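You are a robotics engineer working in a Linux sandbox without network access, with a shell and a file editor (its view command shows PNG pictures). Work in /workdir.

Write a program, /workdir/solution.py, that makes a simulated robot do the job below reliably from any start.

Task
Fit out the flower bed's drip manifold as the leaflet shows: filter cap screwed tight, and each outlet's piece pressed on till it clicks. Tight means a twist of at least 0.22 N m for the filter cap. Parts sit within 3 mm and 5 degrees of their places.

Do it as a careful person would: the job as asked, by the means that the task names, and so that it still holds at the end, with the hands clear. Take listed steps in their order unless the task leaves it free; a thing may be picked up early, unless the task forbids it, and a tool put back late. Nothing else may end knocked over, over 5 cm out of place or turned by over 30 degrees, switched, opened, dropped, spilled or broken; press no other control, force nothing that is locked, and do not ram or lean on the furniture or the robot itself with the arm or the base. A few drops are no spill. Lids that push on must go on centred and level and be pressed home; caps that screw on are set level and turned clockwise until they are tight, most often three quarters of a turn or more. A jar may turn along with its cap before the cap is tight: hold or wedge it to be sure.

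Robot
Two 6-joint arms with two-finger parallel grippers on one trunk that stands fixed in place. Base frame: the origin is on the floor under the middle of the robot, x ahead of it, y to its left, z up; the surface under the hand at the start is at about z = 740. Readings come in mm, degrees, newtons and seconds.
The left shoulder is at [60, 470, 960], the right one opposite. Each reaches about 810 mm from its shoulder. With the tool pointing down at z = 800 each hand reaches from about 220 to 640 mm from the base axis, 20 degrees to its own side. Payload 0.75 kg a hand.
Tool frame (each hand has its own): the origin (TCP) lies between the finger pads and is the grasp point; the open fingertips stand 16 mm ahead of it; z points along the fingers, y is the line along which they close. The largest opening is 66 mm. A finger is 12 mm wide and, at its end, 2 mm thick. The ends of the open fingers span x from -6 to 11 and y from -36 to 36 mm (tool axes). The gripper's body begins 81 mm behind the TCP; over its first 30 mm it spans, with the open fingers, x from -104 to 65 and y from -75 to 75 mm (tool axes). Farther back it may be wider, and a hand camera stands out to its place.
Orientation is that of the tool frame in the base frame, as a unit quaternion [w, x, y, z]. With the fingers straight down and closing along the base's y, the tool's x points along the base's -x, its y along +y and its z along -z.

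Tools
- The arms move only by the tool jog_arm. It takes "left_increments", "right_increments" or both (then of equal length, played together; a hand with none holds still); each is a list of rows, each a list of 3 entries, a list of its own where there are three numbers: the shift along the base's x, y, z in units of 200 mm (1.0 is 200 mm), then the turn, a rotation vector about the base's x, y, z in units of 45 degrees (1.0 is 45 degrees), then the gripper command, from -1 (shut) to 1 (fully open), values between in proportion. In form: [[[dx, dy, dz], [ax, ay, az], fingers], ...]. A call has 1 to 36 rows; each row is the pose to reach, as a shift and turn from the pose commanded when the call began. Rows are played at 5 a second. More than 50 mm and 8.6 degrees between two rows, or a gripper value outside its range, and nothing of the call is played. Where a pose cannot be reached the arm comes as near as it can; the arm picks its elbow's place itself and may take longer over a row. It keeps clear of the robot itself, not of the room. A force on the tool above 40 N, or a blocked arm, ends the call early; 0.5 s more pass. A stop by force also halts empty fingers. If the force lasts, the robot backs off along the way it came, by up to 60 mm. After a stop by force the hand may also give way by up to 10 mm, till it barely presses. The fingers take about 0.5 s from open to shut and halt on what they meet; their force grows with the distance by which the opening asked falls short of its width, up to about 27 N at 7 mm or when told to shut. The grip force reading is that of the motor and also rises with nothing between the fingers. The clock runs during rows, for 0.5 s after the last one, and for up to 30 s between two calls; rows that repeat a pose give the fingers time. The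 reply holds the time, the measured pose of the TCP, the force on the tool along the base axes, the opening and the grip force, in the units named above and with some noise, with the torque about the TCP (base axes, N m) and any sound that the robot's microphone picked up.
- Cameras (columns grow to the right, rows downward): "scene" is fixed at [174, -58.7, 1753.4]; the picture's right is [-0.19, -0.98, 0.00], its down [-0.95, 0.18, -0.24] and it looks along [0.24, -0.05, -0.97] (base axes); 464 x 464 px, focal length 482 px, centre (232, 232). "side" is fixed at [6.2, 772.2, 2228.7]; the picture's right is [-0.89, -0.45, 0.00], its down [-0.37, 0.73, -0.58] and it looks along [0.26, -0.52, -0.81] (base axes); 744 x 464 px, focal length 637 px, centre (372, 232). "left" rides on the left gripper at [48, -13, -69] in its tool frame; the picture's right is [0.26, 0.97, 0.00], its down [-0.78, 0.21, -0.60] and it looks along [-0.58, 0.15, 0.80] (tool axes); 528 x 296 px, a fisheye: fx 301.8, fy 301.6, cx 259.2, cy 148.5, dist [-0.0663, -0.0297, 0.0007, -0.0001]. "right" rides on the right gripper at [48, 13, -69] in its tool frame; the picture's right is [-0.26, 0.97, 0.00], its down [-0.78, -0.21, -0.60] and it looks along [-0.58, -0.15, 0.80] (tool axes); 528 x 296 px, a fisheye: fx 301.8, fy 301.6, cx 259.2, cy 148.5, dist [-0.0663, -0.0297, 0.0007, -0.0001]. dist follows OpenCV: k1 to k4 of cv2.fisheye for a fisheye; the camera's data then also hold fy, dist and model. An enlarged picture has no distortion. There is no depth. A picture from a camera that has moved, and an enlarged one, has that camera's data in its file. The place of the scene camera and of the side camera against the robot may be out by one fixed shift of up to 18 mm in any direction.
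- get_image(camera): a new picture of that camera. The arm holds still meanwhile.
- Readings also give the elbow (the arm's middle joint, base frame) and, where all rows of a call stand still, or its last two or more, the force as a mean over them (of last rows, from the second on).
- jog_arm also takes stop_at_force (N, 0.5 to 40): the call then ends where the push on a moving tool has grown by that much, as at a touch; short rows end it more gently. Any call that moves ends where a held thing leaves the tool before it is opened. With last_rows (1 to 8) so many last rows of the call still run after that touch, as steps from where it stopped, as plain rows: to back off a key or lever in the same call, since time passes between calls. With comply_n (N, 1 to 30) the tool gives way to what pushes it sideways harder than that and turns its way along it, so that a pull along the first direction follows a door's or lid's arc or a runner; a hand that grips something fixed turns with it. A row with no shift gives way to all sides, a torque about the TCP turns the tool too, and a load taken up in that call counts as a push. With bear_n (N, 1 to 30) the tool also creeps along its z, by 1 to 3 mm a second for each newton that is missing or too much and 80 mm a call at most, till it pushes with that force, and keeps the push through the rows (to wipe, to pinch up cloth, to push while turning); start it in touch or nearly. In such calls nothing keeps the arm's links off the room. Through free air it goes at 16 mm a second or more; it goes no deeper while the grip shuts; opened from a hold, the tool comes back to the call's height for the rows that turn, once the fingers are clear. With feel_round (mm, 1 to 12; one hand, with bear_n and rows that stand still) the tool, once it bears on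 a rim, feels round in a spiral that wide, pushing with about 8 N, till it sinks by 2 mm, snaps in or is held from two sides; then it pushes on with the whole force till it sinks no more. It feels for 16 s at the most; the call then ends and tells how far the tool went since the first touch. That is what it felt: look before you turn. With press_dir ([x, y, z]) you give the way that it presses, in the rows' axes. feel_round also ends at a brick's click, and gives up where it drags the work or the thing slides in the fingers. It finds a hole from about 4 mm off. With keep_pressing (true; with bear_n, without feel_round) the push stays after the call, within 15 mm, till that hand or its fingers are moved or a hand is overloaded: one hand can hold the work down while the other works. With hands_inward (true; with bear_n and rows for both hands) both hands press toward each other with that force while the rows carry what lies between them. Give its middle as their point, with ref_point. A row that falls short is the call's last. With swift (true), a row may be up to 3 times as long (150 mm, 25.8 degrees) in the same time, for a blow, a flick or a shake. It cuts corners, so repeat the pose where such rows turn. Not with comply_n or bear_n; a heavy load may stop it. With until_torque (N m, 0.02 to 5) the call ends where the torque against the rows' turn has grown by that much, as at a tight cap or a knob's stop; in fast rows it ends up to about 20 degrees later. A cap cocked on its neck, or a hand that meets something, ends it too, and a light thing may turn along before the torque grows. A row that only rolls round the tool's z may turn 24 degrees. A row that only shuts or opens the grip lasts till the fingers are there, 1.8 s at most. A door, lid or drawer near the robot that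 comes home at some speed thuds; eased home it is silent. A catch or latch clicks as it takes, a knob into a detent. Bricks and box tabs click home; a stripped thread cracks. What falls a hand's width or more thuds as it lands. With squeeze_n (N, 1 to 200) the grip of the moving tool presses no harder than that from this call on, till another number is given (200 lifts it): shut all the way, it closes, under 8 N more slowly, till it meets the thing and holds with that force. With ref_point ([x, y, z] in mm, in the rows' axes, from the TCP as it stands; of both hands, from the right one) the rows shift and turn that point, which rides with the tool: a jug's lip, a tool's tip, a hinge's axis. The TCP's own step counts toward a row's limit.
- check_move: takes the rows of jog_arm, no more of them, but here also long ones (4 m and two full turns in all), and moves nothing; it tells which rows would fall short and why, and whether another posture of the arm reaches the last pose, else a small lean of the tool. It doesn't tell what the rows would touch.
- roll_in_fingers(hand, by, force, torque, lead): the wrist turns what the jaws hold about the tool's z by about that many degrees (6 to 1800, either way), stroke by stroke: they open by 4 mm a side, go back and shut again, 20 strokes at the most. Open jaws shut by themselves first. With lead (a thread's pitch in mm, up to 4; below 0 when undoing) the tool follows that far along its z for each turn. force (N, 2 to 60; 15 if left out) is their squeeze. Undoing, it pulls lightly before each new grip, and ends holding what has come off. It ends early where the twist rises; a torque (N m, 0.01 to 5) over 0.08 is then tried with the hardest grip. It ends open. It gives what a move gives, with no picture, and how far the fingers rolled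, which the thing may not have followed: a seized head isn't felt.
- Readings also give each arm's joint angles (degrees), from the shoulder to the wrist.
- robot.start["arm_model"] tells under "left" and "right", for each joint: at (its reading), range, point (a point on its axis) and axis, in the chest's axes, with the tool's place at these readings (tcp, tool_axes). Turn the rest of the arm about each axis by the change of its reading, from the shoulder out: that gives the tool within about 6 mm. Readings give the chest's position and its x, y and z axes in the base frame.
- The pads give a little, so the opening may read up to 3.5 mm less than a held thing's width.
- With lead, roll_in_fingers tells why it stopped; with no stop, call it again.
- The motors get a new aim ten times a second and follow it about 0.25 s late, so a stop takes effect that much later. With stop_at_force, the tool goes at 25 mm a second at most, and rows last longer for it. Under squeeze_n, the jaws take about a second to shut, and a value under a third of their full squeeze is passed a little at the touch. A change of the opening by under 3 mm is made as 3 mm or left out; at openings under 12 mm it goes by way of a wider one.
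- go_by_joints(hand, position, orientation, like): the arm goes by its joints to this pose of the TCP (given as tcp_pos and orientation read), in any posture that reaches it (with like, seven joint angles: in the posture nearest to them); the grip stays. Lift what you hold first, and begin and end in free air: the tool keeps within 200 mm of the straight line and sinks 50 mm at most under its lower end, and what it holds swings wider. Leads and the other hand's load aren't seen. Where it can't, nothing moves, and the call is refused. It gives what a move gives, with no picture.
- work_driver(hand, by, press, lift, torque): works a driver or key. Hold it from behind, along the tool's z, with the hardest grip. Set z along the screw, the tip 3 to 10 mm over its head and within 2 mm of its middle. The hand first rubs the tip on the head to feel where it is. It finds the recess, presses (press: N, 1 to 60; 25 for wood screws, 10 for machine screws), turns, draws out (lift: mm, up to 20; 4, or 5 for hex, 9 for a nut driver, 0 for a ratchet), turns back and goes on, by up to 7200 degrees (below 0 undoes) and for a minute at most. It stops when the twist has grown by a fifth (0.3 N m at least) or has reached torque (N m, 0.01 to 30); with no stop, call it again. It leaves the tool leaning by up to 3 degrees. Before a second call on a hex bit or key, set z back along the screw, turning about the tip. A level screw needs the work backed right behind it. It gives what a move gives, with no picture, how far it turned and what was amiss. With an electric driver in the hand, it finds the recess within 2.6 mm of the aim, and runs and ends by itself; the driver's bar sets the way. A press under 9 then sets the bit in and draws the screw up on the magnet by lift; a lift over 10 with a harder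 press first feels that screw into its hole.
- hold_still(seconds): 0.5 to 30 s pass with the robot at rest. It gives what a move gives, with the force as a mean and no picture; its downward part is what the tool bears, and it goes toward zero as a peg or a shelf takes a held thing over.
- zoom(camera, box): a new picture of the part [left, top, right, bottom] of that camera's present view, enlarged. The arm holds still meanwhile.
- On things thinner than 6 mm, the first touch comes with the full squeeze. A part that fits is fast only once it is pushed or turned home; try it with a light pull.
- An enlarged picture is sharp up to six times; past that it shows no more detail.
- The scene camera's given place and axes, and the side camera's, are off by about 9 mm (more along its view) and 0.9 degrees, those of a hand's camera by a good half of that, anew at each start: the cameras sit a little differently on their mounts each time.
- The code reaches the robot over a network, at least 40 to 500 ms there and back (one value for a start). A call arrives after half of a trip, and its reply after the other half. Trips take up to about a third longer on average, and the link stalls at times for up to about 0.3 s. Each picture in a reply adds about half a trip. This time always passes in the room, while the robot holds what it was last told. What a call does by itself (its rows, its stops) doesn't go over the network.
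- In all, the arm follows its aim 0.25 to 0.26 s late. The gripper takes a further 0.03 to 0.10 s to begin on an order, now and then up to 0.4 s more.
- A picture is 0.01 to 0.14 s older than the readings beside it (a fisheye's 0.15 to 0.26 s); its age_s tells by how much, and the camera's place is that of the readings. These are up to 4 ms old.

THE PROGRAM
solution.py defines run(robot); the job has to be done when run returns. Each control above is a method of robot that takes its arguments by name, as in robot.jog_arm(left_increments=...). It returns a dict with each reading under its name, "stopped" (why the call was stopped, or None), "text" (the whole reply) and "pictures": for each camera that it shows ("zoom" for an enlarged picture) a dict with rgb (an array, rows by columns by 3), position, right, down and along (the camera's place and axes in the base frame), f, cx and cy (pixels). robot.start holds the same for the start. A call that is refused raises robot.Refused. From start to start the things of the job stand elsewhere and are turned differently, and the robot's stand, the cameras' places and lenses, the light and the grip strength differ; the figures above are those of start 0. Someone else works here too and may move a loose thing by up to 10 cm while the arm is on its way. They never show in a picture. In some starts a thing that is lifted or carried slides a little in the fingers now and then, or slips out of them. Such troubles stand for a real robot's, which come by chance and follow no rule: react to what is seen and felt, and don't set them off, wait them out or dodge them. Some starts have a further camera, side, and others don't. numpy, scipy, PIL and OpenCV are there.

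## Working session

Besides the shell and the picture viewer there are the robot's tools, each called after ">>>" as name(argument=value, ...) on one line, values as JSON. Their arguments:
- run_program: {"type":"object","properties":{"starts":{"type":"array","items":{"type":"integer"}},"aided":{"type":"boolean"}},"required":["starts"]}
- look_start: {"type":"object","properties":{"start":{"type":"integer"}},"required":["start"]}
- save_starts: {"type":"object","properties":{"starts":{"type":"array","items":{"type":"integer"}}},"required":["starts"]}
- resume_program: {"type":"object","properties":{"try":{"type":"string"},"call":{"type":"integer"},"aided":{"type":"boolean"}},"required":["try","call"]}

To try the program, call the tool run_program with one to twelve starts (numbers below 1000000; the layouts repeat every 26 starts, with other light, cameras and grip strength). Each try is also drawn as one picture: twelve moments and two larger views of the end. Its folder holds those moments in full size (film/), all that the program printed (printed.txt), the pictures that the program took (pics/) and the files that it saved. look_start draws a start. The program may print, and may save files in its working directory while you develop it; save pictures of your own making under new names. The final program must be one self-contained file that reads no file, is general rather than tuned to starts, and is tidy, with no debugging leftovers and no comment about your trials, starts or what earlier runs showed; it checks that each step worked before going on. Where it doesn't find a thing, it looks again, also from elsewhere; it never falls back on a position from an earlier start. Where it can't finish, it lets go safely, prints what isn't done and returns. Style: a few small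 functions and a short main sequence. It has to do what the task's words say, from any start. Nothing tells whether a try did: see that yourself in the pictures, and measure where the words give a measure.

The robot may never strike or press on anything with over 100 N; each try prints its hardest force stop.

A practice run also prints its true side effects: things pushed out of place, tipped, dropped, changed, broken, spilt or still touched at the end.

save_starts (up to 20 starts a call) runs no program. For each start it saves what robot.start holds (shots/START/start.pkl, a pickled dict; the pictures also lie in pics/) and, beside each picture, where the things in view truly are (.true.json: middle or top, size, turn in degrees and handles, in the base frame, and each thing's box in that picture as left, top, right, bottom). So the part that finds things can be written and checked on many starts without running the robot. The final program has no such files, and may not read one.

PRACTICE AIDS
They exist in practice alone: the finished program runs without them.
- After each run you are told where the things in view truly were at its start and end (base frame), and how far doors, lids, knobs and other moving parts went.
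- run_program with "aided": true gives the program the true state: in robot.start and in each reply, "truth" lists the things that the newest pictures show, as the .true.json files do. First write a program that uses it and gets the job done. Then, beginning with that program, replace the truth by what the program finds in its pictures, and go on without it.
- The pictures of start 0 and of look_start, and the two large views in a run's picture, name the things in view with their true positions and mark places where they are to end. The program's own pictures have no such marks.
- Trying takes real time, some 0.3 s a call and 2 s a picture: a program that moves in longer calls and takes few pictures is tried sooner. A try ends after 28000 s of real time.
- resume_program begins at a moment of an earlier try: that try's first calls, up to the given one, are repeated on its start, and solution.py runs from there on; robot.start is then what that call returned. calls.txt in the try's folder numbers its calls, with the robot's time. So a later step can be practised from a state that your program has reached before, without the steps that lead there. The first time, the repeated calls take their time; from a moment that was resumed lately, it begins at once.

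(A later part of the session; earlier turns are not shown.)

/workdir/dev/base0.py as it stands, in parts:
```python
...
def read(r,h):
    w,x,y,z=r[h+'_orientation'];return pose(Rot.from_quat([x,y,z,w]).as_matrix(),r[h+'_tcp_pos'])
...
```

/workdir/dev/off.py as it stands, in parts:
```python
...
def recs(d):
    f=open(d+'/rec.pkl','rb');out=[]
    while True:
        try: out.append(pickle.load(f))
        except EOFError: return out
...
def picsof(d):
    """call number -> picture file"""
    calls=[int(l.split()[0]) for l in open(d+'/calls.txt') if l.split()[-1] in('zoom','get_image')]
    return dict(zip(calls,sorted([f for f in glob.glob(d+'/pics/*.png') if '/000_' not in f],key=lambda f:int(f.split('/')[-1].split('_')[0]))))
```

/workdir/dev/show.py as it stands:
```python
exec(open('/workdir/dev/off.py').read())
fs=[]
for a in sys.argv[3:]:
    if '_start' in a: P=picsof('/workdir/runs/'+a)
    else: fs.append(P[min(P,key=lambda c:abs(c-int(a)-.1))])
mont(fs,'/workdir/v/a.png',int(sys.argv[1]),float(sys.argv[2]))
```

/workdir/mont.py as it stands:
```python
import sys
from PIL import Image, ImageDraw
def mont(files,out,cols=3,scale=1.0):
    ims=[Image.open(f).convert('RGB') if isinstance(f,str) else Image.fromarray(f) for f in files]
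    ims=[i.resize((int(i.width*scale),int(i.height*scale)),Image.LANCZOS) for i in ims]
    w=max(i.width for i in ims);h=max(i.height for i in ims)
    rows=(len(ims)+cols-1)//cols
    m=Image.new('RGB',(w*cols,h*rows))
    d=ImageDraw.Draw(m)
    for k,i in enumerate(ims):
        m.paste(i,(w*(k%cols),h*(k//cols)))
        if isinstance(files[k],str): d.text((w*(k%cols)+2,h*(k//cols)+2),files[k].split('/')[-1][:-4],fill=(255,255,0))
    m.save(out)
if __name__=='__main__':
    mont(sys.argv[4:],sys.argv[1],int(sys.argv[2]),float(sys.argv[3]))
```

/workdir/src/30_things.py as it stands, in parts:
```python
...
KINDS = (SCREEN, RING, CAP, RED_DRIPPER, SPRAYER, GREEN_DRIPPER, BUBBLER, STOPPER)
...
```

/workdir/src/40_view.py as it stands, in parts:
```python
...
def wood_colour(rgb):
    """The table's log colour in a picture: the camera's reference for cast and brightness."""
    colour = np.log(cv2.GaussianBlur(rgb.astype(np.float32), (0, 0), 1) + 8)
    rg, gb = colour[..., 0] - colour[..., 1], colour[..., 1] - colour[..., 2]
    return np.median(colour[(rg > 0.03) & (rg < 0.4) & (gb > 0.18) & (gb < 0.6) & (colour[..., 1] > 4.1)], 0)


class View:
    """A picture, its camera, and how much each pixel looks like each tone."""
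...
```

```bash
cd /workdir; grep -v " mv " runs/018_start2/log.txt | grep -v "recognise\|LOOK\| turn " | cut -c1-160 | sed -n '45,200p'
```

```text
#104 230s PLAN filter cap left 0.94 False
#106 237s pick filter cap 0.87 [ 1.9  0.3 -3.3  0.   0.   0. ]
#112 247s hold filter cap 0.83 150.28 [-0.3  0.  -1.   0.5 -0.1  0.2] width 45.30
#115 257s seat 0.51 164.80 [ 0.4  0.4  0.4 -0.1  0.6 -0.2]
#116 257s hold filter cap 0.63 118.86 [ 0.1 -0.  -0.1 -0.2  0.  -0.2] width 45.30
#119 264s lower filter cap 17 [ 0.26  0.18 16.66] w 45.30
#120 266s lower filter cap 8.50 [-0.11 -0.59  8.73] w 45.30
#121 266s hold filter cap 0.72 135.71 [ 0.3  0.   0.4  0.1 -0.4 -0.2] width 45.30
#121 266s lowered [0.02 0.16 8.11] 0.36
#126 276s seat 0.59 143.05 [ 0.3  1.1  0.1 -0.2  0.6 -0.1]
#127 276s on seat filter cap 0.54 125.58 [-0.5  0.3  6.  -1.3 -1.1 -0. ]
#127 276s stroke left 45 0.00 6.03
#213 410s PLAN red dripper right 0.56 False
#217 428s pick red dripper 0.95 [ 2.   0.5 -2.   0.   0.  -0.1]
#224 439s hold red dripper 0.94 181.99 [ 1.6 -0.1 -0.3 -0.4  0.3 -0.4] width 20.50
#227 449s seat 0.68 273.58 [-3.6 -0.1  2.3  0.1  0.5  0.1]
#228 449s hold red dripper 0.89 185.08 [ 0.1  0.   0.1 -0.4  0.8  0.1] width 20.50
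#231 455s lower red dripper 1.20 [0.39 1.79 6.09] w 20.50
#235 462s seat 0.66 262.71 [ 0.4 -0.4  2.2  0.   0.5 -0. ]
#236 462s hold red dripper 0.91 187.74 [-0.   0.  -0.  -0.2 -0.1 -0. ] width 20.50
#239 468s lower red dripper 1.20 [0.68 1.87 6.18] w 20.50
#243 476s seat 0.67 255.47 [-0.  -0.3  2.  -0.   0.5 -0. ]
#244 476s hold red dripper 0.88 169.66 [-0.  -0.   0.1 -0.2 -0.6 -0.2] width 20.50
#249 486s lower red dripper 1.20 [1.06 1.79 6.49] w 20.50
#253 493s seat 0.68 272.32 [ 0.4 -0.4  2.   0.   0.4 -0. ]
#254 493s hold red dripper 0.88 168.09 [-0.  -0.   0.  -0.2 -0.  -0.1] width 20.50
#257 499s lower red dripper 1.20 [0.77 2.05 6.4 ] w 20.50
#261 507s seat 0.68 271.27 [ 0.4 -0.2  2.1 -0.   0.5 -0.1]
#262 507s hold red dripper 0.88 168.38 [-0.   0.  -0.1 -0.1 -0.5 -0.1] width 20.50
#264 511s lower red dripper 1.20 [0.61 2.03 3.99] w 20.50
#265 511s hold red dripper 0.86 164.66 [ 0.   0.  -0.1 -0.  -0.4 -0. ] width 20.50
#265 511s lowered [0.05 1.07 3.81] 1.09
#268 517s poise right 0.50 44.00
#270 524s seat 0.69 249.17 [-0.2  0.5  2.3 -0.3  0.4 -0.3]
#271 524s on seat red dripper 0.83 247.86 [ 0.8  0.8  0.4  0.2  0.3 -0. ]
#276 537s press 8 [ 0.2  -0.62 -0.23] [-3.77, -7.71, 13.09]
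#277 539s TEXT right ['heard: snap']
#277 539s press 13 [ 0.39 -0.68 -0.85] [4.99, 10.05, 17.56]
#278 544s PLAN sprayer right 0.51 False
#280 552s pick sprayer 0.86 [ 0.5  0.   0.3 -0.   0.   0.6]
#287 564s hold sprayer 0.64 174.25 [ 1.2  0.   0.6 -0.1  1.2 -0.5] width 16.80
#291 576s seat 0.75 523.27 [1.  0.5 2.3 0.1 0.3 0.3]
#292 576s hold sprayer 0.60 163.35 [-0.   0.1 -0.  -0.4 -0.6  0.4] width 16.80
#297 586s lower sprayer 1.20 [0.35 0.32 1.29] w 16.80
#298 586s hold sprayer 0.58 159.48 [ 0.1  0.  -0.1 -0.1 -0.1 -0. ] width 16.80
#298 586s lowered [ 0.   -0.95  1.1 ] 0.44
#301 592s poise right 0.54 44.00
#303 600s seat 0.87 345.43 [ 1.6  0.2  1.3 -0.3  0.5  0. ]
#304 600s on seat sprayer 0.81 219.68 [-0.6 -0.7  3.2  0.5 -0.  -0. ]
#310 615s press 8 [-0.1  -0.79 -1.57] [-1.55, -4.7, 11.69]
#311 616s TEXT right ['heard: snap']
#311 616s press 13 [-1.03 -0.47 -2.65] [6.07, 17.32, 19.16]
#312 621s PLAN green dripper left 0.31 True
#317 646s pick green dripper 0.83 [-0.4 -1.5 -2.6 -0.   0.  -0.3]
#324 659s hold green dripper 0.86 166.60 [ 2.   0.1 -0.7  0.1 -0.2  0. ] width 29.20
#326 665s hold green dripper 0.69 136.14 [-0.  -0.  -0.   0.2  0.8  0.2] width 29.20
#330 674s PLAN green dripper left 0.76 False
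#332 679s pick green dripper 0.84 [-1.1 -2.5 -1.6  0.   0.  -0.8]
#338 689s hold green dripper 0.86 167.60 [ 0.9  0.1 -1.2 -0.2  0.3 -0.2] width 20.50
#341 699s seat 0.63 387.65 [ 1.7  1.6  0.  -0.2  0.1 -0.1]
#342 699s hold green dripper 0.67 131.53 [-0.   0.   0.   0.2  0.1 -0.3] width 20.50
#345 706s lower green dripper 1.20 [-0.43 -0.88  1.5 ] w 20.50
#346 706s hold green dripper 0.66 129.60 [-0.   0.   0.  -0.  -0.2  0.1] width 20.50
#346 706s lowered [-1.26 -0.67  2.08] 0.73
#349 712s poise left 0.96 0.00
#351 719s seat 0.68 506.79 [ 0.2 -0.9  0.8  0.3  0.5 -0.2]
#352 719s on seat green dripper 0.85 234.35 [ 0.7 -0.   0.1 -0.1  0.1 -0. ]
#356 728s press 8 [-1.04 -0.31 -0.84] [-5.21, 4.24, 12.3]
#357 730s TEXT left ['heard: snap']
#357 730s press 13 [-1.32 -0.12 -2.01] [0.93, -0.16, 19.09]
#358 733s PLAN bubbler left 0.70 False
#360 740s pick bubbler 0.95 [-0.3 -0.9 -0.3  0.   0.  -0. ]
#366 750s hold bubbler 0.91 163.97 [ 2.5 -0.   0.4  0.   0.   0.2] width 23.50
#369 760s seat 0.63 383.01 [-0.2  0.2 -0.5 -0.1  0.1  0. ]
#370 760s hold bubbler 0.53 115.80 [-1.5  1.3  8.1 -0.3  1.4  0.3] width 23.50
#373 765s seat 0.66 420.01 [-0.5  0.  -0.4  0.   0.   0.2]
#374 765s hold bubbler 0.52 113.26 [-0.  -0.   0.   0.2 -0.2 -0.2] width 23.50
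#376 770s lower bubbler 1.20 [ 1.36 -0.71  7.01] w 23.50
#380 777s seat 0.64 382.43 [-0.4  0.1 -0.4  0.   0.1  0. ]
#381 777s hold bubbler 0.51 111.34 [ 0.   0.1 -0.  -0.  -0.3 -0.1] width 23.50
#385 786s lower bubbler 1.20 [ 2.09 -0.92  7.37] w 23.50
#389 793s seat 0.63 376.99 [-0.3  0.1 -0.3 -0.1  0.  -0. ]
#390 793s hold bubbler 0.53 106.78 [ 0.  -0.2 -0.1  0.8  0.1 -0.4] width 23.50
#393 800s lower bubbler 1.20 [ 1.51 -1.32  6.87] w 23.50
#397 807s seat 0.63 409.91 [-0.3  0.2 -0.3  0.1  0.   0.2]
#398 807s hold bubbler 0.50 100.59 [-0.   0.   0.   0.1  0.1 -0.1] width 23.50
#401 815s lower bubbler 1.20 [ 1.96 -1.16  6.87] w 23.50
#405 822s seat 0.63 409.84 [-0.3  0.1 -0.2  0.   0.   0.2]
#406 822s hold bubbler 0.49 98.50 [ 0.  -0.  -0.   0.1 -0.1  0.1] width 23.50
#408 827s lower bubbler 1.20 [ 1.47 -1.37  7.13] w 23.50
#409 830s SETBACK the bubbler does not go onto its seat
#418 857s furniture scene 0.71 [377.71 173.19 740.03] -29.70 0.85 [698.77 185.2  735.34] 13.31
#422 857s PLAN bubbler left 0.78 False
#424 868s pick bubbler 0.95 [-0.1 -0.4 -0.1  0.  -0.  -0.3]
#430 878s hold bubbler 0.83 149.80 [ 0.7  0.1 -0.1  0.2  1.2 -0.4] width 23.20
#433 888s seat 0.60 391.03 [-1.5  0.6 -0.3 -0.1  0.2 -0.1]
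#434 888s hold bubbler 0.59 108.27 [-0.8 -0.1  1.3 -0.  -2.4  0.2] width 23.20
#436 894s lower bubbler 1.20 [ 0.44 -0.31  1.84] w 23.20
#437 894s hold bubbler 0.66 120.33 [ 0.   0.  -0.1  0.2 -0.2  0.1] width 23.20
#437 894s lowered [-0.33 -0.04  2.21] 0.56
#440 900s poise left 0.99 0.00
#442 905s seat 0.76 554.39 [-1.4  0.1 -0.  -0.2 -0.1 -0.2]
#443 905s on seat bubbler 0.56 127.68 [ 0.2  0.   1.6 -1.4 -0.1 -0. ]
#446 912s press 8 [ 0.23 -0.12 -1.17] [-1.1, 0.85, 13.54]
#447 914s TEXT left ['heard: snap']
#447 914s press 13 [-0.18 -0.22 -2.17] [0.46, -0.37, 17.89]
#448 917s PLAN red dripper right 0.67 False
#452 934s pick red dripper 0.95 [ 1.   1.3 -1.6  0.   0.   0.3]
#459 946s hold red dripper 0.92 179.54 [ 0.9 -0.1 -0.4 -0.5 -0.1 -0.1] width 20.50
#462 955s seat 0.81 732.94 [-1.7  0.7  1.2  0.   0.6  0.5]
#463 955s hold red dripper 0.84 161.95 [ 0.1 -0.   0.1 -0.4  0.1 -0.1] width 20.50
#469 967s lower red dripper 1.20 [1.09 1.51 5.94] w 20.50
#473 974s seat 0.80 722.27 [-1.4  0.9  1.7  0.2  0.5  0.4]
#474 974s hold red dripper 0.84 163.44 [-0.  -0.  -0.  -0.3 -0.2 -0.2] width 20.50
#479 985s lower red dripper 1.20 [0.66 1.07 6.2 ] w 20.50
#483 992s seat 0.82 694.01 [-1.5  0.8  1.6  0.1  0.4  0.4]
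#484 992s hold red dripper 0.84 164.47 [-0.  -0.   0.  -0.1 -0.  -0.1] width 20.50
#487 998s lower red dripper 1.20 [0.68 1.02 6.26] w 20.50
#491 1005s seat 0.79 697.63 [-1.2  0.6  1.9  0.1  0.3  0.3]
#492 1005s hold red dripper 0.85 166.48 [-0.  -0.   0.  -0.1 -0.3 -0. ] width 20.50
#494 1010s lower red dripper 1.20 [0.36 1.47 5.6 ] w 20.50
#498 1018s seat 0.76 718.77 [-1.3  0.5  1.3  0.1  0.4  0.3]
#499 1018s hold red dripper 0.86 167.16 [-0.  -0.   0.1 -0.1  0.1 -0.1] width 20.50
#504 1029s lower red dripper 1.20 [0.47 1.37 6.35] w 20.50
#505 1032s SETBACK the red dripper does not go onto its seat
#515 1061s furniture scene 0.73 [377.69 173.18 740.01] -29.68 0.85 [698.8  185.2  735.29] 13.31
#518 1061s PLAN red dripper right 0.68 False
#521 1074s pick red dripper 0.96 [-0.2  0.5 -1.4  0.   0.  -0. ]
#527 1084s hold red dripper 0.96 196.84 [ 2.1 -0.1 -0.5 -0.4  1.1 -0.2] width 20.50
#530 1094s seat 0.78 738.01 [-1.3  1.1  2.6  0.2  0.5  0.5]
#531 1094s hold red dripper 0.83 175.88 [-1.2 -0.   2.3 -0.2  0.6  0.2] width 20.50
#534 1100s lower red dripper 1.20 [0.97 1.11 2.47] w 20.50
#535 1100s hold red dripper 0.79 166.59 [-0.  -0.   0.1  0.  -0.2  0. ] width 20.50
#535 1100s lowered [0.46 0.48 2.33] 0.65
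#538 1106s poise right 0.49 44.00
#540 1111s seat 0.81 658.33 [-1.6  0.5  0.1 -0.3  0.3  0.1]
#541 1111s on seat red dripper 0.84 237.98 [ 0.   1.   1.8  0.2  0.2 -0. ]
#549 1130s press 8 [-1.46 -1.34 -0.33] [-8.06, -9.01, 13.02]
#550 1132s TEXT right ['heard: snap']
#550 1132s press 13 [-1.13 -1.09 -0.94] [3.52, 5.17, 17.06]
#551 1137s PLAN stopper left 0.49 False
#556 1161s pick stopper 0.96 [-2.8  1.4  0.9  0.   0.   0. ]
#562 1172s hold stopper 0.92 93.52 [ 0.5 -0.   0.  -0.   0.5  0. ] width 16.80
#565 1180s seat 0.72 379.12 [-1.  -1.5 -0.7 -0.1  0.2 -0.1]
#566 1180s hold stopper 0.95 96.77 [ 0.1 -0.  -0.1 -0.1 -0.4 -0. ] width 16.80
#568 1185s lower stopper 1.20 [-0.13  0.07  1.52] w 16.80
#569 1185s hold stopper 0.92 94.42 [ 0.   0.  -0.   0.2 -0.1  0. ] width 16.80
#569 1185s lowered [-0.13  0.09  1.58] 0.25
#572 1190s poise left 0.80 0.00
#574 1195s seat 0.81 602.91 [-0.1 -0.8 -0.8 -0.3  0.1 -0.2]
#575 1195s on seat stopper 0.99 174.59 [-0.7 -0.3  2.3 -0.4  0.3 -0. ]
#578 1202s press 8 [-0.68 -0.01 -1.47] [-7.56, 5.47, 11.06]
#579 1204s TEXT left ['heard: snap']
#579 1204s press 13 [ 0.14  0.16 -2.33] [11.62, -9.47, 18.9]
#582 1218s real 1028.82 cpu 65.07
```

```bash
cd /workdir && grep "^#22[5-9] \|^#23[0-9] \|^#26[0-5] " runs/018_start2/log.txt | cut -c1-250; grep "mount\|calibrated" runs/018_start2/log.txt; python3 dev/show.py 4 0.75 018_start2 227 228 265 271 366 370 374 434
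```

```text
#225 447s    mv r 27 [335.8 190.2 852.7] err [ 1.4 -0.4  0.8] miss [ 0.1   0.05  0.15  0.5  -0.05 -0.5 ] pull [ 1.  1. -1.  1. -1. -1.] bias [-0.03 -0.06  0.03  0.05  0.01 -0.04] band [0.15 1.16 0.41 0.17 0.23 0.31]
#226 449s    mv r 3 [335.8 190.2 842.7] err [ 0.7 -0.3  1.4] miss [ 0.04  0.2  -0.   -0.03  0.08  0.15] pull [ 1.  1. -0.  1. -1. -1.] bias [-0.01 -0.05  0.07  0.18  0.   -0.16] band [0.16 1.17 0.39 0.2  0.23 0.32]
#227 449s seat 0.68 273.58 [-3.6 -0.1  2.3  0.1  0.5  0.1]
#228 449s hold red dripper 0.89 185.08 [ 0.1  0.   0.1 -0.4  0.8  0.1] width 20.50
#229 451s    mv r 1 [332.2 189.9 840. ] err [ 0.3 -1.1 -2.1] miss [ 0.07 -0.   -0.07  0.5  -0.11 -0.43] pull [ 1.  0.  1.  1. -1. -1.] bias [ 0.   -0.    0.07  0.17  0.02 -0.13] band [0.17 1.2  0.39 0.2  0.22 0.3 ]
#230 453s    mv r 1 [332.2 189.9 840. ] err [ 0.2 -0.4 -1.2] miss [ 0.05 -0.    0.   -0.04 -0.09 -0.16] pull [ 1. -0. -0.  1. -1. -1.] bias [ 0.02 -0.    0.05  0.3  -0.   -0.24] band [0.18 1.2  0.38 0.2  0.24 0.32]
#231 455s    mv r 4 [332.2 189.9 829.2] err [0.5 1.5 4.8] miss [-0.  0.  0. -0. -0.  0.] pull [ 1.  1. -1.  1. -1. -1.] bias [ 0.04 -0.    0.05  0.29 -0.03 -0.28] band [0.19 1.2  0.38 0.19 0.25 0.32]
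#231 455s lower red dripper 1.20 [0.39 1.79 6.09] w 20.50
#232 458s    mv r 8 [332.2 189.9 855. ] err [-1.4 -1.2 -6.8] miss [ 0. -0. -0. -0. -0.  0.] pull [-0. -1.  1. -1.  1.  1.] bias [ 0.04 -0.    0.05  0.29 -0.03 -0.28] band [0.19 1.2  0.38 0.19 0.25 0.32]
#233 460s    mv r 1 [332.  189.9 852.7] err [-1.2 -0.4  0.7] miss [-0.07  0.31 -0.5  -0.48  0.08  0.27] pull [-1.  1. -1. -1.  1.  1.] bias [ 0.04 -0.    0.05  0.29 -0.03 -0.28] band [0.19 1.2  0.38 0.19 0.25 0.32]
#234 462s    mv r 3 [332.  189.9 842.7] err [ 0.2  0.5 -0.4] miss [-0.05 -0.07 -0.09 -0.5   0.3   0.5 ] pull [-1.  1. -1.  1. -1. -1.] bias [ 0.02  0.07 -0.08  0.17 -0.   -0.21] band [0.2  1.24 0.45 0.2  0.26 0.32]
#235 462s seat 0.66 262.71 [ 0.4 -0.4  2.2  0.   0.5 -0. ]
#236 462s hold red dripper 0.91 187.74 [-0.   0.  -0.  -0.2 -0.1 -0. ] width 20.50
#237 464s    mv r 1 [332.4 189.6 839.9] err [-0.2  0.9  2.2] miss [-0.    0.08  0.14 -0.14 -0.03  0.28] pull [ 0.  1. -1. -1. -1.  1.] bias [ 0.01  0.06 -0.1   0.04  0.07 -0.08] band [0.2  1.23 0.47 0.12 0.22 0.24]
#238 466s    mv r 1 [332.4 189.6 839.9] err [-0.4 -0.2  0.1] miss [-0.    0.    0.05  0.49 -0.   -0.47] pull [-0.  0.  1. -1. -0.  1.] bias [ 0.01  0.07 -0.07  0.01  0.06 -0.01] band [0.2  1.24 0.45 0.15 0.22 0.29]
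#239 468s    mv r 4 [332.4 189.6 829.1] err [0.7 1.6 4.9] miss [-0.  0.  0. -0.  0. -0.] pull [-0.  1. -1.  1. -1. -1.] bias [ 0.01  0.07 -0.05  0.13  0.06 -0.13] band [0.2  1.24 0.46 0.07 0.22 0.22]
#239 468s lower red dripper 1.20 [0.68 1.87 6.18] w 20.50
#260 507s    mv r 2 [331.9 189.9 842.9] err [ 1.4 -0.2 -0.6] miss [ 0.   -0.12  0.36  0.5   0.01 -0.5 ] pull [ 0.  1. -1.  1. -1. -1.] bias [-0.01  0.   -0.14 -0.18  0.12  0.23] band [0.21 1.35 0.52 0.12 0.27 0.27]
#261 507s seat 0.68 271.27 [ 0.4 -0.2  2.1 -0.   0.5 -0.1]
#262 507s hold red dripper 0.88 168.38 [-0.   0.  -0.1 -0.1 -0.5 -0.1] width 20.50
#263 509s    mv r 1 [332.3 189.9 840. ] err [-0.1  0.   0.6] miss [-0.01  0.08 -0.04  0.04  0.   -0.11] pull [ 1.  1. -1. -1. -1.  1.] bias [-0.01 -0.03 -0.05 -0.06  0.13  0.11] band [0.21 1.33 0.47 0.2  0.27 0.32]
#264 511s    mv r 4 [332.3 189.9 829.2] err [0.5 1.7 2.7] miss [-0. -0.  0. -0.  0.  0.] pull [-0.  1. -1.  1. -1. -1.] bias [-0.01 -0.01 -0.06 -0.05  0.13  0.08] band [0.21 1.34 0.47 0.19 0.27 0.3 ]
#264 511s lower red dripper 1.20 [0.61 2.03 3.99] w 20.50
#265 511s hold red dripper 0.86 164.66 [ 0.   0.  -0.1 -0.  -0.4 -0. ] width 20.50
#265 511s lowered [0.05 1.07 3.81] 1.09
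#10 26s mount left 0.98 [ 45.67 -12.26 -72.32]
#29 90s mount right 0.62 [ 38.54  13.84 -62.73]
#32 95s mount right 0.92 [ 38.64  13.76 -62.6 ]
#43 125s calibrated [379.   172.43 740.  ] -29.72 [([ 1.59,  0.31, -0.22, -3.89,  1.83,  1.46]), ([ 1.38,  0.54, -0.53, -3.07,  1.37, -1.37])] [([-0.29, -0.52,  0.6 ]), ([-2.  ,  0.48,  0.47])] [0.84 0.85 0.86 0.97 0.78 0.7 ]
```

View /workdir/v/a.png

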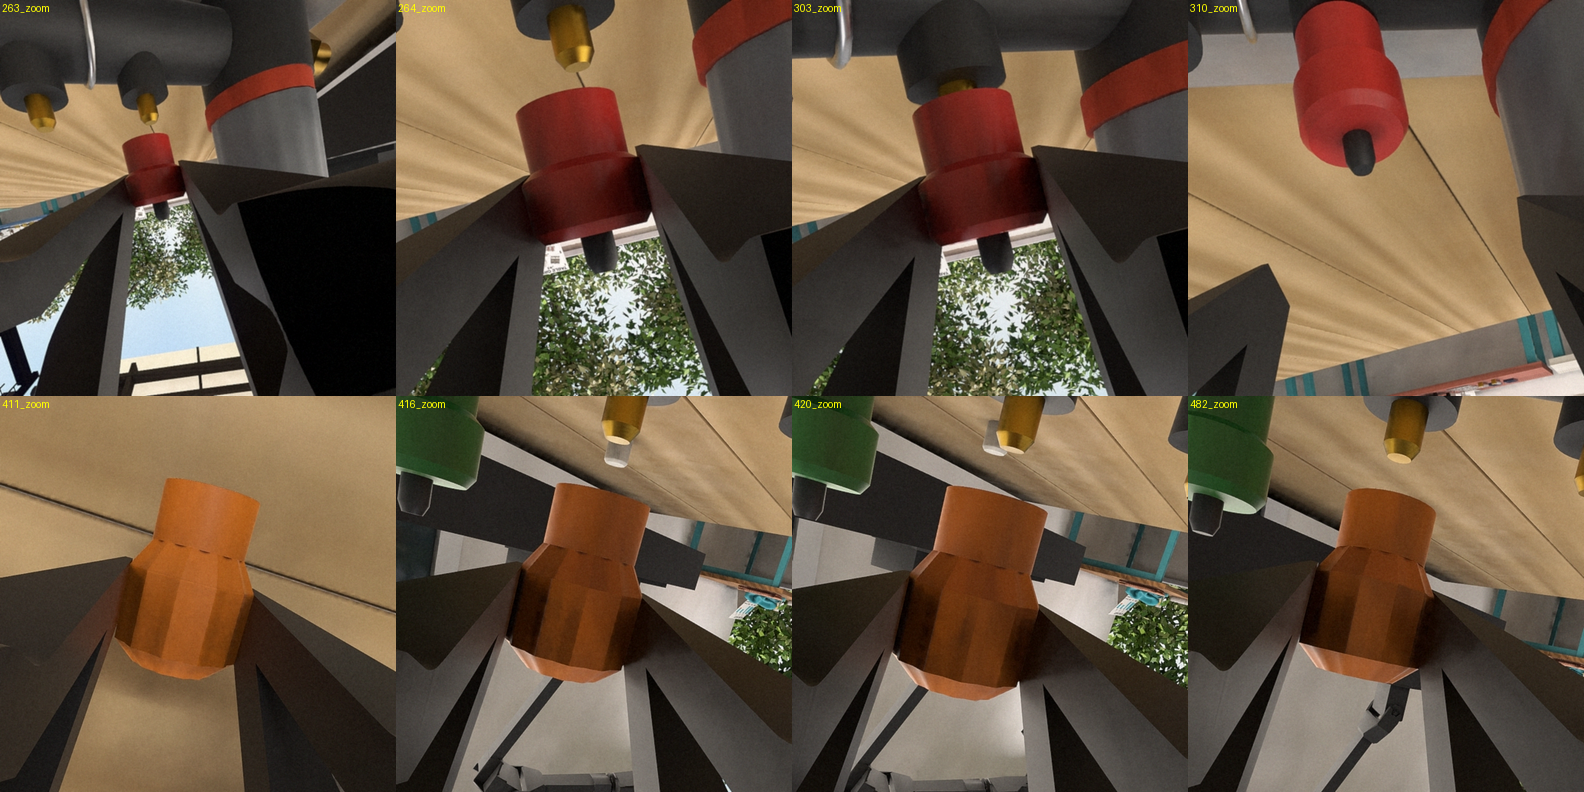

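```bash
cd /workdir && cat dev/show.py; sed -n 1,80p dev/off.py; ls runs/018_start2 | head -20; ls runs; python3 -c "
import json,glob
for t in json.load(open(sorted(glob.glob('/workdir/shots/2/pics/*scene.true.json'))[0])): print(t)" 2>&1 | cut -c1-250
```

```text
exec(open('/workdir/dev/off.py').read())
fs=[]
for a in sys.argv[3:]:
    if '_start' in a: P=picsof('/workdir/runs/'+a)
    else: fs.append(P[min(P,key=lambda c:abs(c-int(a)-.1))])
mont(fs,'/workdir/v/a.png',int(sys.argv[1]),float(sys.argv[2]))
import sys,glob,pickle,time;sys.path[:0]=['/workdir/dev','/workdir']
from cam import *
from mont import mont
LAST={}
def DBG_FIT(view,shape,guess,res,terms,support,ch): LAST.update(terms=terms,support=support,change=ch)
def DBG(*a): pass
def DBG_IMG(*a): pass
DBG_LOOK=DBG_NOTE=DBG_FOLLOW=DBG_SAVE=DBG_IMG
for f in sorted(glob.glob('/workdir/src/*.py')): exec(compile(open(f).read(),f,'exec'))
def draw(view,shape,pose,im=None,col=(0,255,0),s=1):
    if im is None: im=cv2.resize(np.clip(view.rgb*1.25,0,255).astype(np.uint8),None,fx=s,fy=s,interpolation=cv2.INTER_CUBIC)
    p,_,_=shape.outline(apply(inv(pose),view.pose[:3,3]));u=view.project(apply(pose,p));u=u[view.shows(u)]
    for q in np.round((u+.5)*s-.5).astype(int): im[q[1],q[0]]=col
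    return im
def bundle(make,dims,items,free,iters=6,prior=3.):
    """items: list of [view,pose,spread,pivot]; refines dims and poses together"""
    for it in range(iters):
        sh=make(dims);n=len(free);H=np.eye(n)/prior**2;g=np.zeros(n);shares=[]
        ds=[]
        for k in free:
            for e in (.003,-.003):
                s2=make({**dims,k:dims[k]+e})
                if s2.edges.shape==sh.edges.shape: ds.append((s2.edges[:,:3]-sh.edges[:,:3])/e);break
        from scipy.spatial import cKDTree
        tree=cKDTree(sh.edges[:,:3]);back=[]
        for item in items:
            view,pose,spread,pivot=item;spread=np.array(spread,float)
            st,off,mv,pix,tones=edge_terms(view,sh,pose,pivot,spread,1.0)
            p,out,_=sh.outline(apply(inv(pose),view.pose[:3,3]));seen=view.shows(view.project(apply(pose,p)));p=p[seen];out=out[seen];idx=tree.query(p)[1]
            P=apply(pose,p);O=out@pose[:3,:3].T
            t=unit(view.project(P+.1*np.cross(O,unit(P-view.pose[:3,3])))-pix);nn=t[:,::-1]*[1,-1]
            sc=abs(((view.project(P+.01*O)-pix)*nn).sum(1))*100
            D=np.stack([(d[idx]*out).sum(1)*sc for d in ds],1)
            wd=np.maximum(1.2,sc*2.0*0.6**it)[:,None]
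            near=st*np.exp(-.5*(off/wd)**2);peak=st**2*(abs(off-off[near.argmax(1)][:,None])<1.6)+1e-9;found=(peak*off).sum(1)/peak.sum(1)
            w=near.max(1)/(1+(found/wd[:,0])**2);shares.append(near.max(1).mean())
            A=inv(mv.T*w@mv+np.eye(6));B=mv.T*w@D;a=mv.T@(w*found)
            H+=D.T*w@D-B.T@A@B;g+=D.T@(w*found)-B.T@A@a;back.append((A,B,a,spread))
        x=np.linalg.solve(H,g)
        for k,v in zip(free,x): dims[k]+=v
        for item,(A,B,a,spread) in zip(items,back): item[1]=nudged(item[3],A@(a-B@x)*spread)@item[1]
    print({k:round(float(v),2) for k,v in dims.items()},np.array(shares))
def defish(p,f=300,n=528,cy=330):
    u,v=np.meshgrid((np.arange(n)+.5-264)/f,(np.arange(n)+.5-cy)/f);r=np.hypot(u,v);t=np.arctan(r);k=p['dist'];td=t*(1+k[0]*t**2+k[1]*t**4+k[2]*t**6+k[3]*t**8)
    im=cv2.remap(p['rgb'],(p['cx']-.5+p['f']*td*u/r).astype(np.float32),(p['cy']-.5+p['fy']*td*v/r).astype(np.float32),cv2.INTER_CUBIC,borderMode=cv2.BORDER_REPLICATE)
    return {**p,'rgb':im,'f':f,'cx':264,'cy':cy}
def readp(r,h):
    w,x,y,z=r[h+'_orientation'];return frame(Rotation.from_quat([x,y,z,w]).as_matrix(),r[h+'_tcp_pos'])
def truth(s):
    th={}
    for f in sorted(glob.glob(f'/workdir/shots/{s%26}/pics/*.true.json')):
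        for t in json.load(open(f))['things']: th[(t['name'],tuple(t['centre']))]=t
    return list(th.values())
def truthM(s):
    t=[t for t in truth(s) if t['name']=='drip manifold'][0];return frame(turn(t['yaw']*Z),(*t['centre'][:2],740))
def recs(d):
    f=open(d+'/rec.pkl','rb');out=[]
    while True:
        try: out.append(pickle.load(f))
        except EOFError: return out
def startof(s): return pickle.load(open(f'/workdir/shots/{s%26}/start.pkl','rb'))
class Fake:
    def __init__(s,n): s.start=startof(n)
def true_bench(s):
    b=Bench(Fake(s));b.manifold=truthM(s)
    f=find_leaflet(b.cameras['scene']);b.leaflet=frame(turn(heading(f.pose[:3,0])*Z),(*f.pose[:2,3],TABLE))
    order={'filter screen':[SCREEN],'sealing ring':[RING],'filter cap':[CAP],'dripper':[RED_DRIPPER,GREEN_DRIPPER,RED_DRIPPER],'sprayer':[SPRAYER],'bubbler':[BUBBLER],'stopper':[STOPPER]}
    for t in truth(s):
        if order.get(t['name']):
            k=order[t['name']].pop(0)
            b.loose.append(Part(k,resting(k,t['centre'],90 if t['tilt']>45 else 0,t['yaw']+(-102 if k is SPRAYER else 180))))
    return b
STEPS_=[(SCREEN,FILTER_X),(RING,FILTER_X),(CAP,FILTER_X),*zip(OUTLET_PIECES,OUTLET_X)]
def picsof(d):
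    """call number -> picture file"""
    calls=[int(l.split()[0]) for l in open(d+'/calls.txt') if l.split()[-1] in('zoom','get_image')]
    return dict(zip(calls,sorted([f for f in glob.glob(d+'/pics/*.png') if '/000_' not in f],key=lambda f:int(f.split('/')[-1].split('_')[0]))))
calls.txt
d0057_pick.jpg
d0063_hold.jpg
d0066_seat.jpg
d0067_hold.jpg
d0072_hold.jpg
d0077_seat.jpg
d0078_on_seat.jpg
d0080_pick.jpg
d0087_hold.jpg
d0090_seat.jpg
d0091_hold.jpg
d0098_hold.jpg
d0103_seat.jpg
d0104_on_seat.jpg
d0106_pick.jpg
d0112_hold.jpg
d0115_seat.jpg
d0116_hold.jpg
d0121_hold.jpg
003_start5
004_start5
005_start5
006_start5
007_start13
007_start5
008_start0
008_start6
009_start0
010_start0
011_start1
011_start20
012_start1
012_start20
013_start1
014_start1
015_start1
015_start20
016_start10
016_start2
017_start2
017_start6
018_start2
018_start6
time_s
things
```

```bash
cd /workdir && cat dev/cam.py | head -30; python3 -c "
import json,glob
for t in json.load(open(sorted(glob.glob('/workdir/shots/2/pics/*scene.true.json'))[0]))['things']: print(t)" 2>&1 | cut -c1-200
cat > dev/data.py <<'E'
exec(open('/workdir/dev/off.py').read())
def records(pattern,names=('pick','hold','on seat','seat'),kind=None):
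    """recorded fits: dicts with run, call, name, kind, view(), guess, pose, share, tool"""
    out=[]
    for d in sorted(glob.glob('/workdir/runs/'+pattern)):
        if not os.path.exists(d+'/log.txt'): continue
        P=picsof(d);lines={}
        for l in open(d+'/log.txt'):
            if l.startswith('#'): lines.setdefault(int(l.split()[0][1:]),[]).append(l)
        woods={};side=None;tr=None;width=0
        for name,call,x in recs(d):
            if name=='note': side=x[0];width=x[6]
            if name=='truth': tr=x
            if name!='img' or x[0] not in names: continue
            k=[k for k in KINDS if any(' %s %s '%(x[0],k.name) in l for l in lines.get(call,[]))]
            k=k[0] if k else None
            if kind and k not in kind: continue
            def view(d=d,f=P[call],x=x,side=side,woods=woods):
                if side not in woods: woods[side]=wood_colour(np.array(Image.open(d+'/pics/000_%s.png'%side).convert('RGB')))
                p=json.load(open(f[:-4]+'.json'));p['rgb']=np.array(Image.open(f).convert('RGB'))
                v=View(p,woods[side],x[1]);v.free=np.unpackbits(x[3])[:v.free.size].reshape(v.free.shape);v.raw=p['rgb'];return v
            out.append(dict(run=d.split('/')[-1],call=call,name=x[0],kind=k,view=view,cam=x[1],guess=x[2][0][0],pose=x[2][0][1],share=x[2][0][2],side=side,truth=tr,width=width))
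    return out
import os,json
from PIL import Image
E
python3 - <<'E'
exec(open('/workdir/dev/data.py').read())
R=records('01[5-8]*')
import collections
print(collections.Counter((r['name'],r['kind'] and r['kind'].name) for r in R))
v=R[-1]['view']();print(v.size,v.focal)
E
```

```text
import numpy as np, cv2, json
from PIL import Image
def loadpic(f):
    f=f[:-4] if f.endswith('.png') else f
    p=json.load(open(f+'.json'));p={k:(np.array(v) if isinstance(v,list) else v) for k,v in p.items()};p['rgb']=np.array(Image.open(f+'.png').convert('RGB'));return p
exec(open('/workdir/src/10_geom.py').read())
np.set_printoptions(precision=2,suppress=True,linewidth=200)
def campose(p):
    return frame(Rotation.from_matrix(np.c_[p['right'],p['down'],p['along']]).as_matrix(),p['position'])
def proj(p,P,T=None):
    c=apply(inv(campose(p) if T is None else T),P)
    return np.stack([p['cx']+p['f']*c[...,0]/c[...,2],p['cy']+p['f']*c[...,1]/c[...,2]],-1)
def rect(p,T,ax,ay,off,xr,yr,s=5,C=None,gain=1.6):
    xs=np.arange(xr[0],xr[1],1/s);ys=np.arange(yr[0],yr[1],1/s)
    P=xs[None,:,None]*ax+ys[:,None,None]*ay+off
    uv=(proj(p,apply(T,P),C)-0.5).astype(np.float32)
    im=np.clip(cv2.remap(p['rgb'],uv[...,0],uv[...,1],cv2.INTER_CUBIC).astype(float)*gain,0,255).astype(np.uint8)
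    o=im.copy()
    for x in range(int(np.ceil(xr[0]/10))*10,xr[1],10):
        cv2.line(o,(int((x-xr[0])*s),0),(int((x-xr[0])*s),9999),(0,255,255),1)
    for y in range(int(np.ceil(yr[0]/10))*10,yr[1],10):
        cv2.line(o,(0,int((y-yr[0])*s)),(9999,int((y-yr[0])*s)),(0,255,255),1)
    im=cv2.addWeighted(im,.75,o,.25,0)
    for x in range(int(np.ceil(xr[0]/10))*10,xr[1],10 if s>3.5 else 20): cv2.putText(im,str(x),(int((x-xr[0])*s)-8,10),0,.35,(255,255,255))
    for y in range(int(np.ceil(yr[0]/10))*10,yr[1],10): cv2.putText(im,str(y),(0,int((y-yr[0])*s)+4),0,.35,(255,255,255))
    return im
{'name': 'drip manifold', 'centre': [387.0, 172.0, 781.0], 'size': [330.0, 110.0, 82.0], 'yaw': -30.0, 'tilt': 0, 'foot_top_z': [740.0, 822.0], 'box': [174, 179, 300, 322]}
{'name': 'filter screen', 'centre': [411.0, 487.0, 771.0], 'size': [22.0, 22.0, 62.0], 'yaw': 99.0, 'tilt': 0, 'foot_top_z': [740.0, 802.0], 'box': [142, 380, 158, 398]}
{'name': 'sealing ring', 'centre': [580.0, 354.0, 744.0], 'size': [48.0, 48.0, 8.0], 'yaw': 50.0, 'tilt': 0, 'foot_top_z': [740.0, 748.0], 'box': [103, 278, 127, 301]}
{'name': 'filter cap', 'centre': [521.0, 557.0, 762.0], 'size': [47.0, 47.0, 45.0], 'yaw': -21.0, 'tilt': 0, 'foot_top_z': [740.0, 785.0], 'box': [73, 378, 102, 406]}
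{'name': 'dripper', 'centre': [453.0, -83.0, 751.0], 'size': [22.0, 22.0, 30.0], 'yaw': -14.0, 'tilt': 90, 'foot_top_z': [740.0, 762.0], 'box': [259, 133, 273, 147]}
{'name': 'sprayer', 'centre': [476.0, -7.0, 750.0], 'size': [22.0, 22.0, 47.0], 'yaw': -16.0, 'tilt': 87, 'foot_top_z': [736.0, 764.0], 'box': [229, 156, 252, 175]}
{'name': 'dripper', 'centre': [614.0, 146.0, 751.0], 'size': [22.0, 22.0, 30.0], 'yaw': -152.0, 'tilt': 90, 'foot_top_z': [740.0, 762.0], 'box': [142, 192, 157, 202]}
{'name': 'bubbler', 'centre': [594.0, 200.0, 752.0], 'size': [25.0, 25.0, 34.0], 'yaw': 3.0, 'tilt': 90, 'foot_top_z': [740.0, 765.0], 'box': [136, 216, 154, 231]}
{'name': 'dripper', 'centre': [394.0, -157.0, 751.0], 'size': [22.0, 22.0, 30.0], 'yaw': -3.0, 'tilt': 90, 'foot_top_z': [740.0, 762.0], 'box': [299, 117, 310, 130]}
{'name': 'stopper', 'centre': [278.0, -100.0, 749.0], 'size': [18.0, 18.0, 18.0], 'yaw': -126.0, 'tilt': 0, 'foot_top_z': [740.0, 758.0], 'box': [338, 168, 347, 178]}
Counter({('seat', None): 66, ('hold', 'red dripper'): 29, ('hold', 'bubbler'): 17, ('hold', 'sealing ring'): 12, ('hold', 'sprayer'): 12, ('hold', 'green dripper'): 12, ('pick', 'bubbler'): 12, ('hold', 'filter screen'): 10, ('hold', 'filter cap'): 10, ('pick', 'red dripper'): 10, ('pick', 'sealing ring'): 7, ('hold', 'stopper'): 7, ('pick', 'green dripper'): 5, ('pick', 'filter screen'): 4, ('pick', 'filter cap'): 4, ('pick', 'sprayer'): 4, ('pick', 'stopper'): 3, ('on seat', 'red dripper'): 3, ('on seat', 'filter screen'): 2, ('on seat', 'sealing ring'): 2, ('on seat', 'filter cap'): 2, ('on seat', 'sprayer'): 2, ('on seat', 'green dripper'): 2, ('on seat', 'bubbler'): 1, ('on seat', 'stopper'): 1})
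[528 528] 628.6
```

```bash
cd /workdir && cat > dev/t_res.py <<'E'
exec(open('/workdir/dev/data.py').read())
import matplotlib; matplotlib.use('Agg'); import matplotlib.pyplot as plt
E
python3 -c "import matplotlib" ; python3 mont.py v/a.png 3 1 runs/018_start2/d0217_pick.jpg runs/018_start2/d0224_hold.jpg runs/018_start2/d0228_hold.jpg runs/018_start2/d0271_on_seat.jpg runs/018_start2/d0227_seat.jpg runs/018_start2/d0370_hold.jpg
```

```text
Traceback (most recent call last):
  File "<string>", line 1, in <module>
    import matplotlib
ModuleNotFoundError: No module named 'matplotlib'
```

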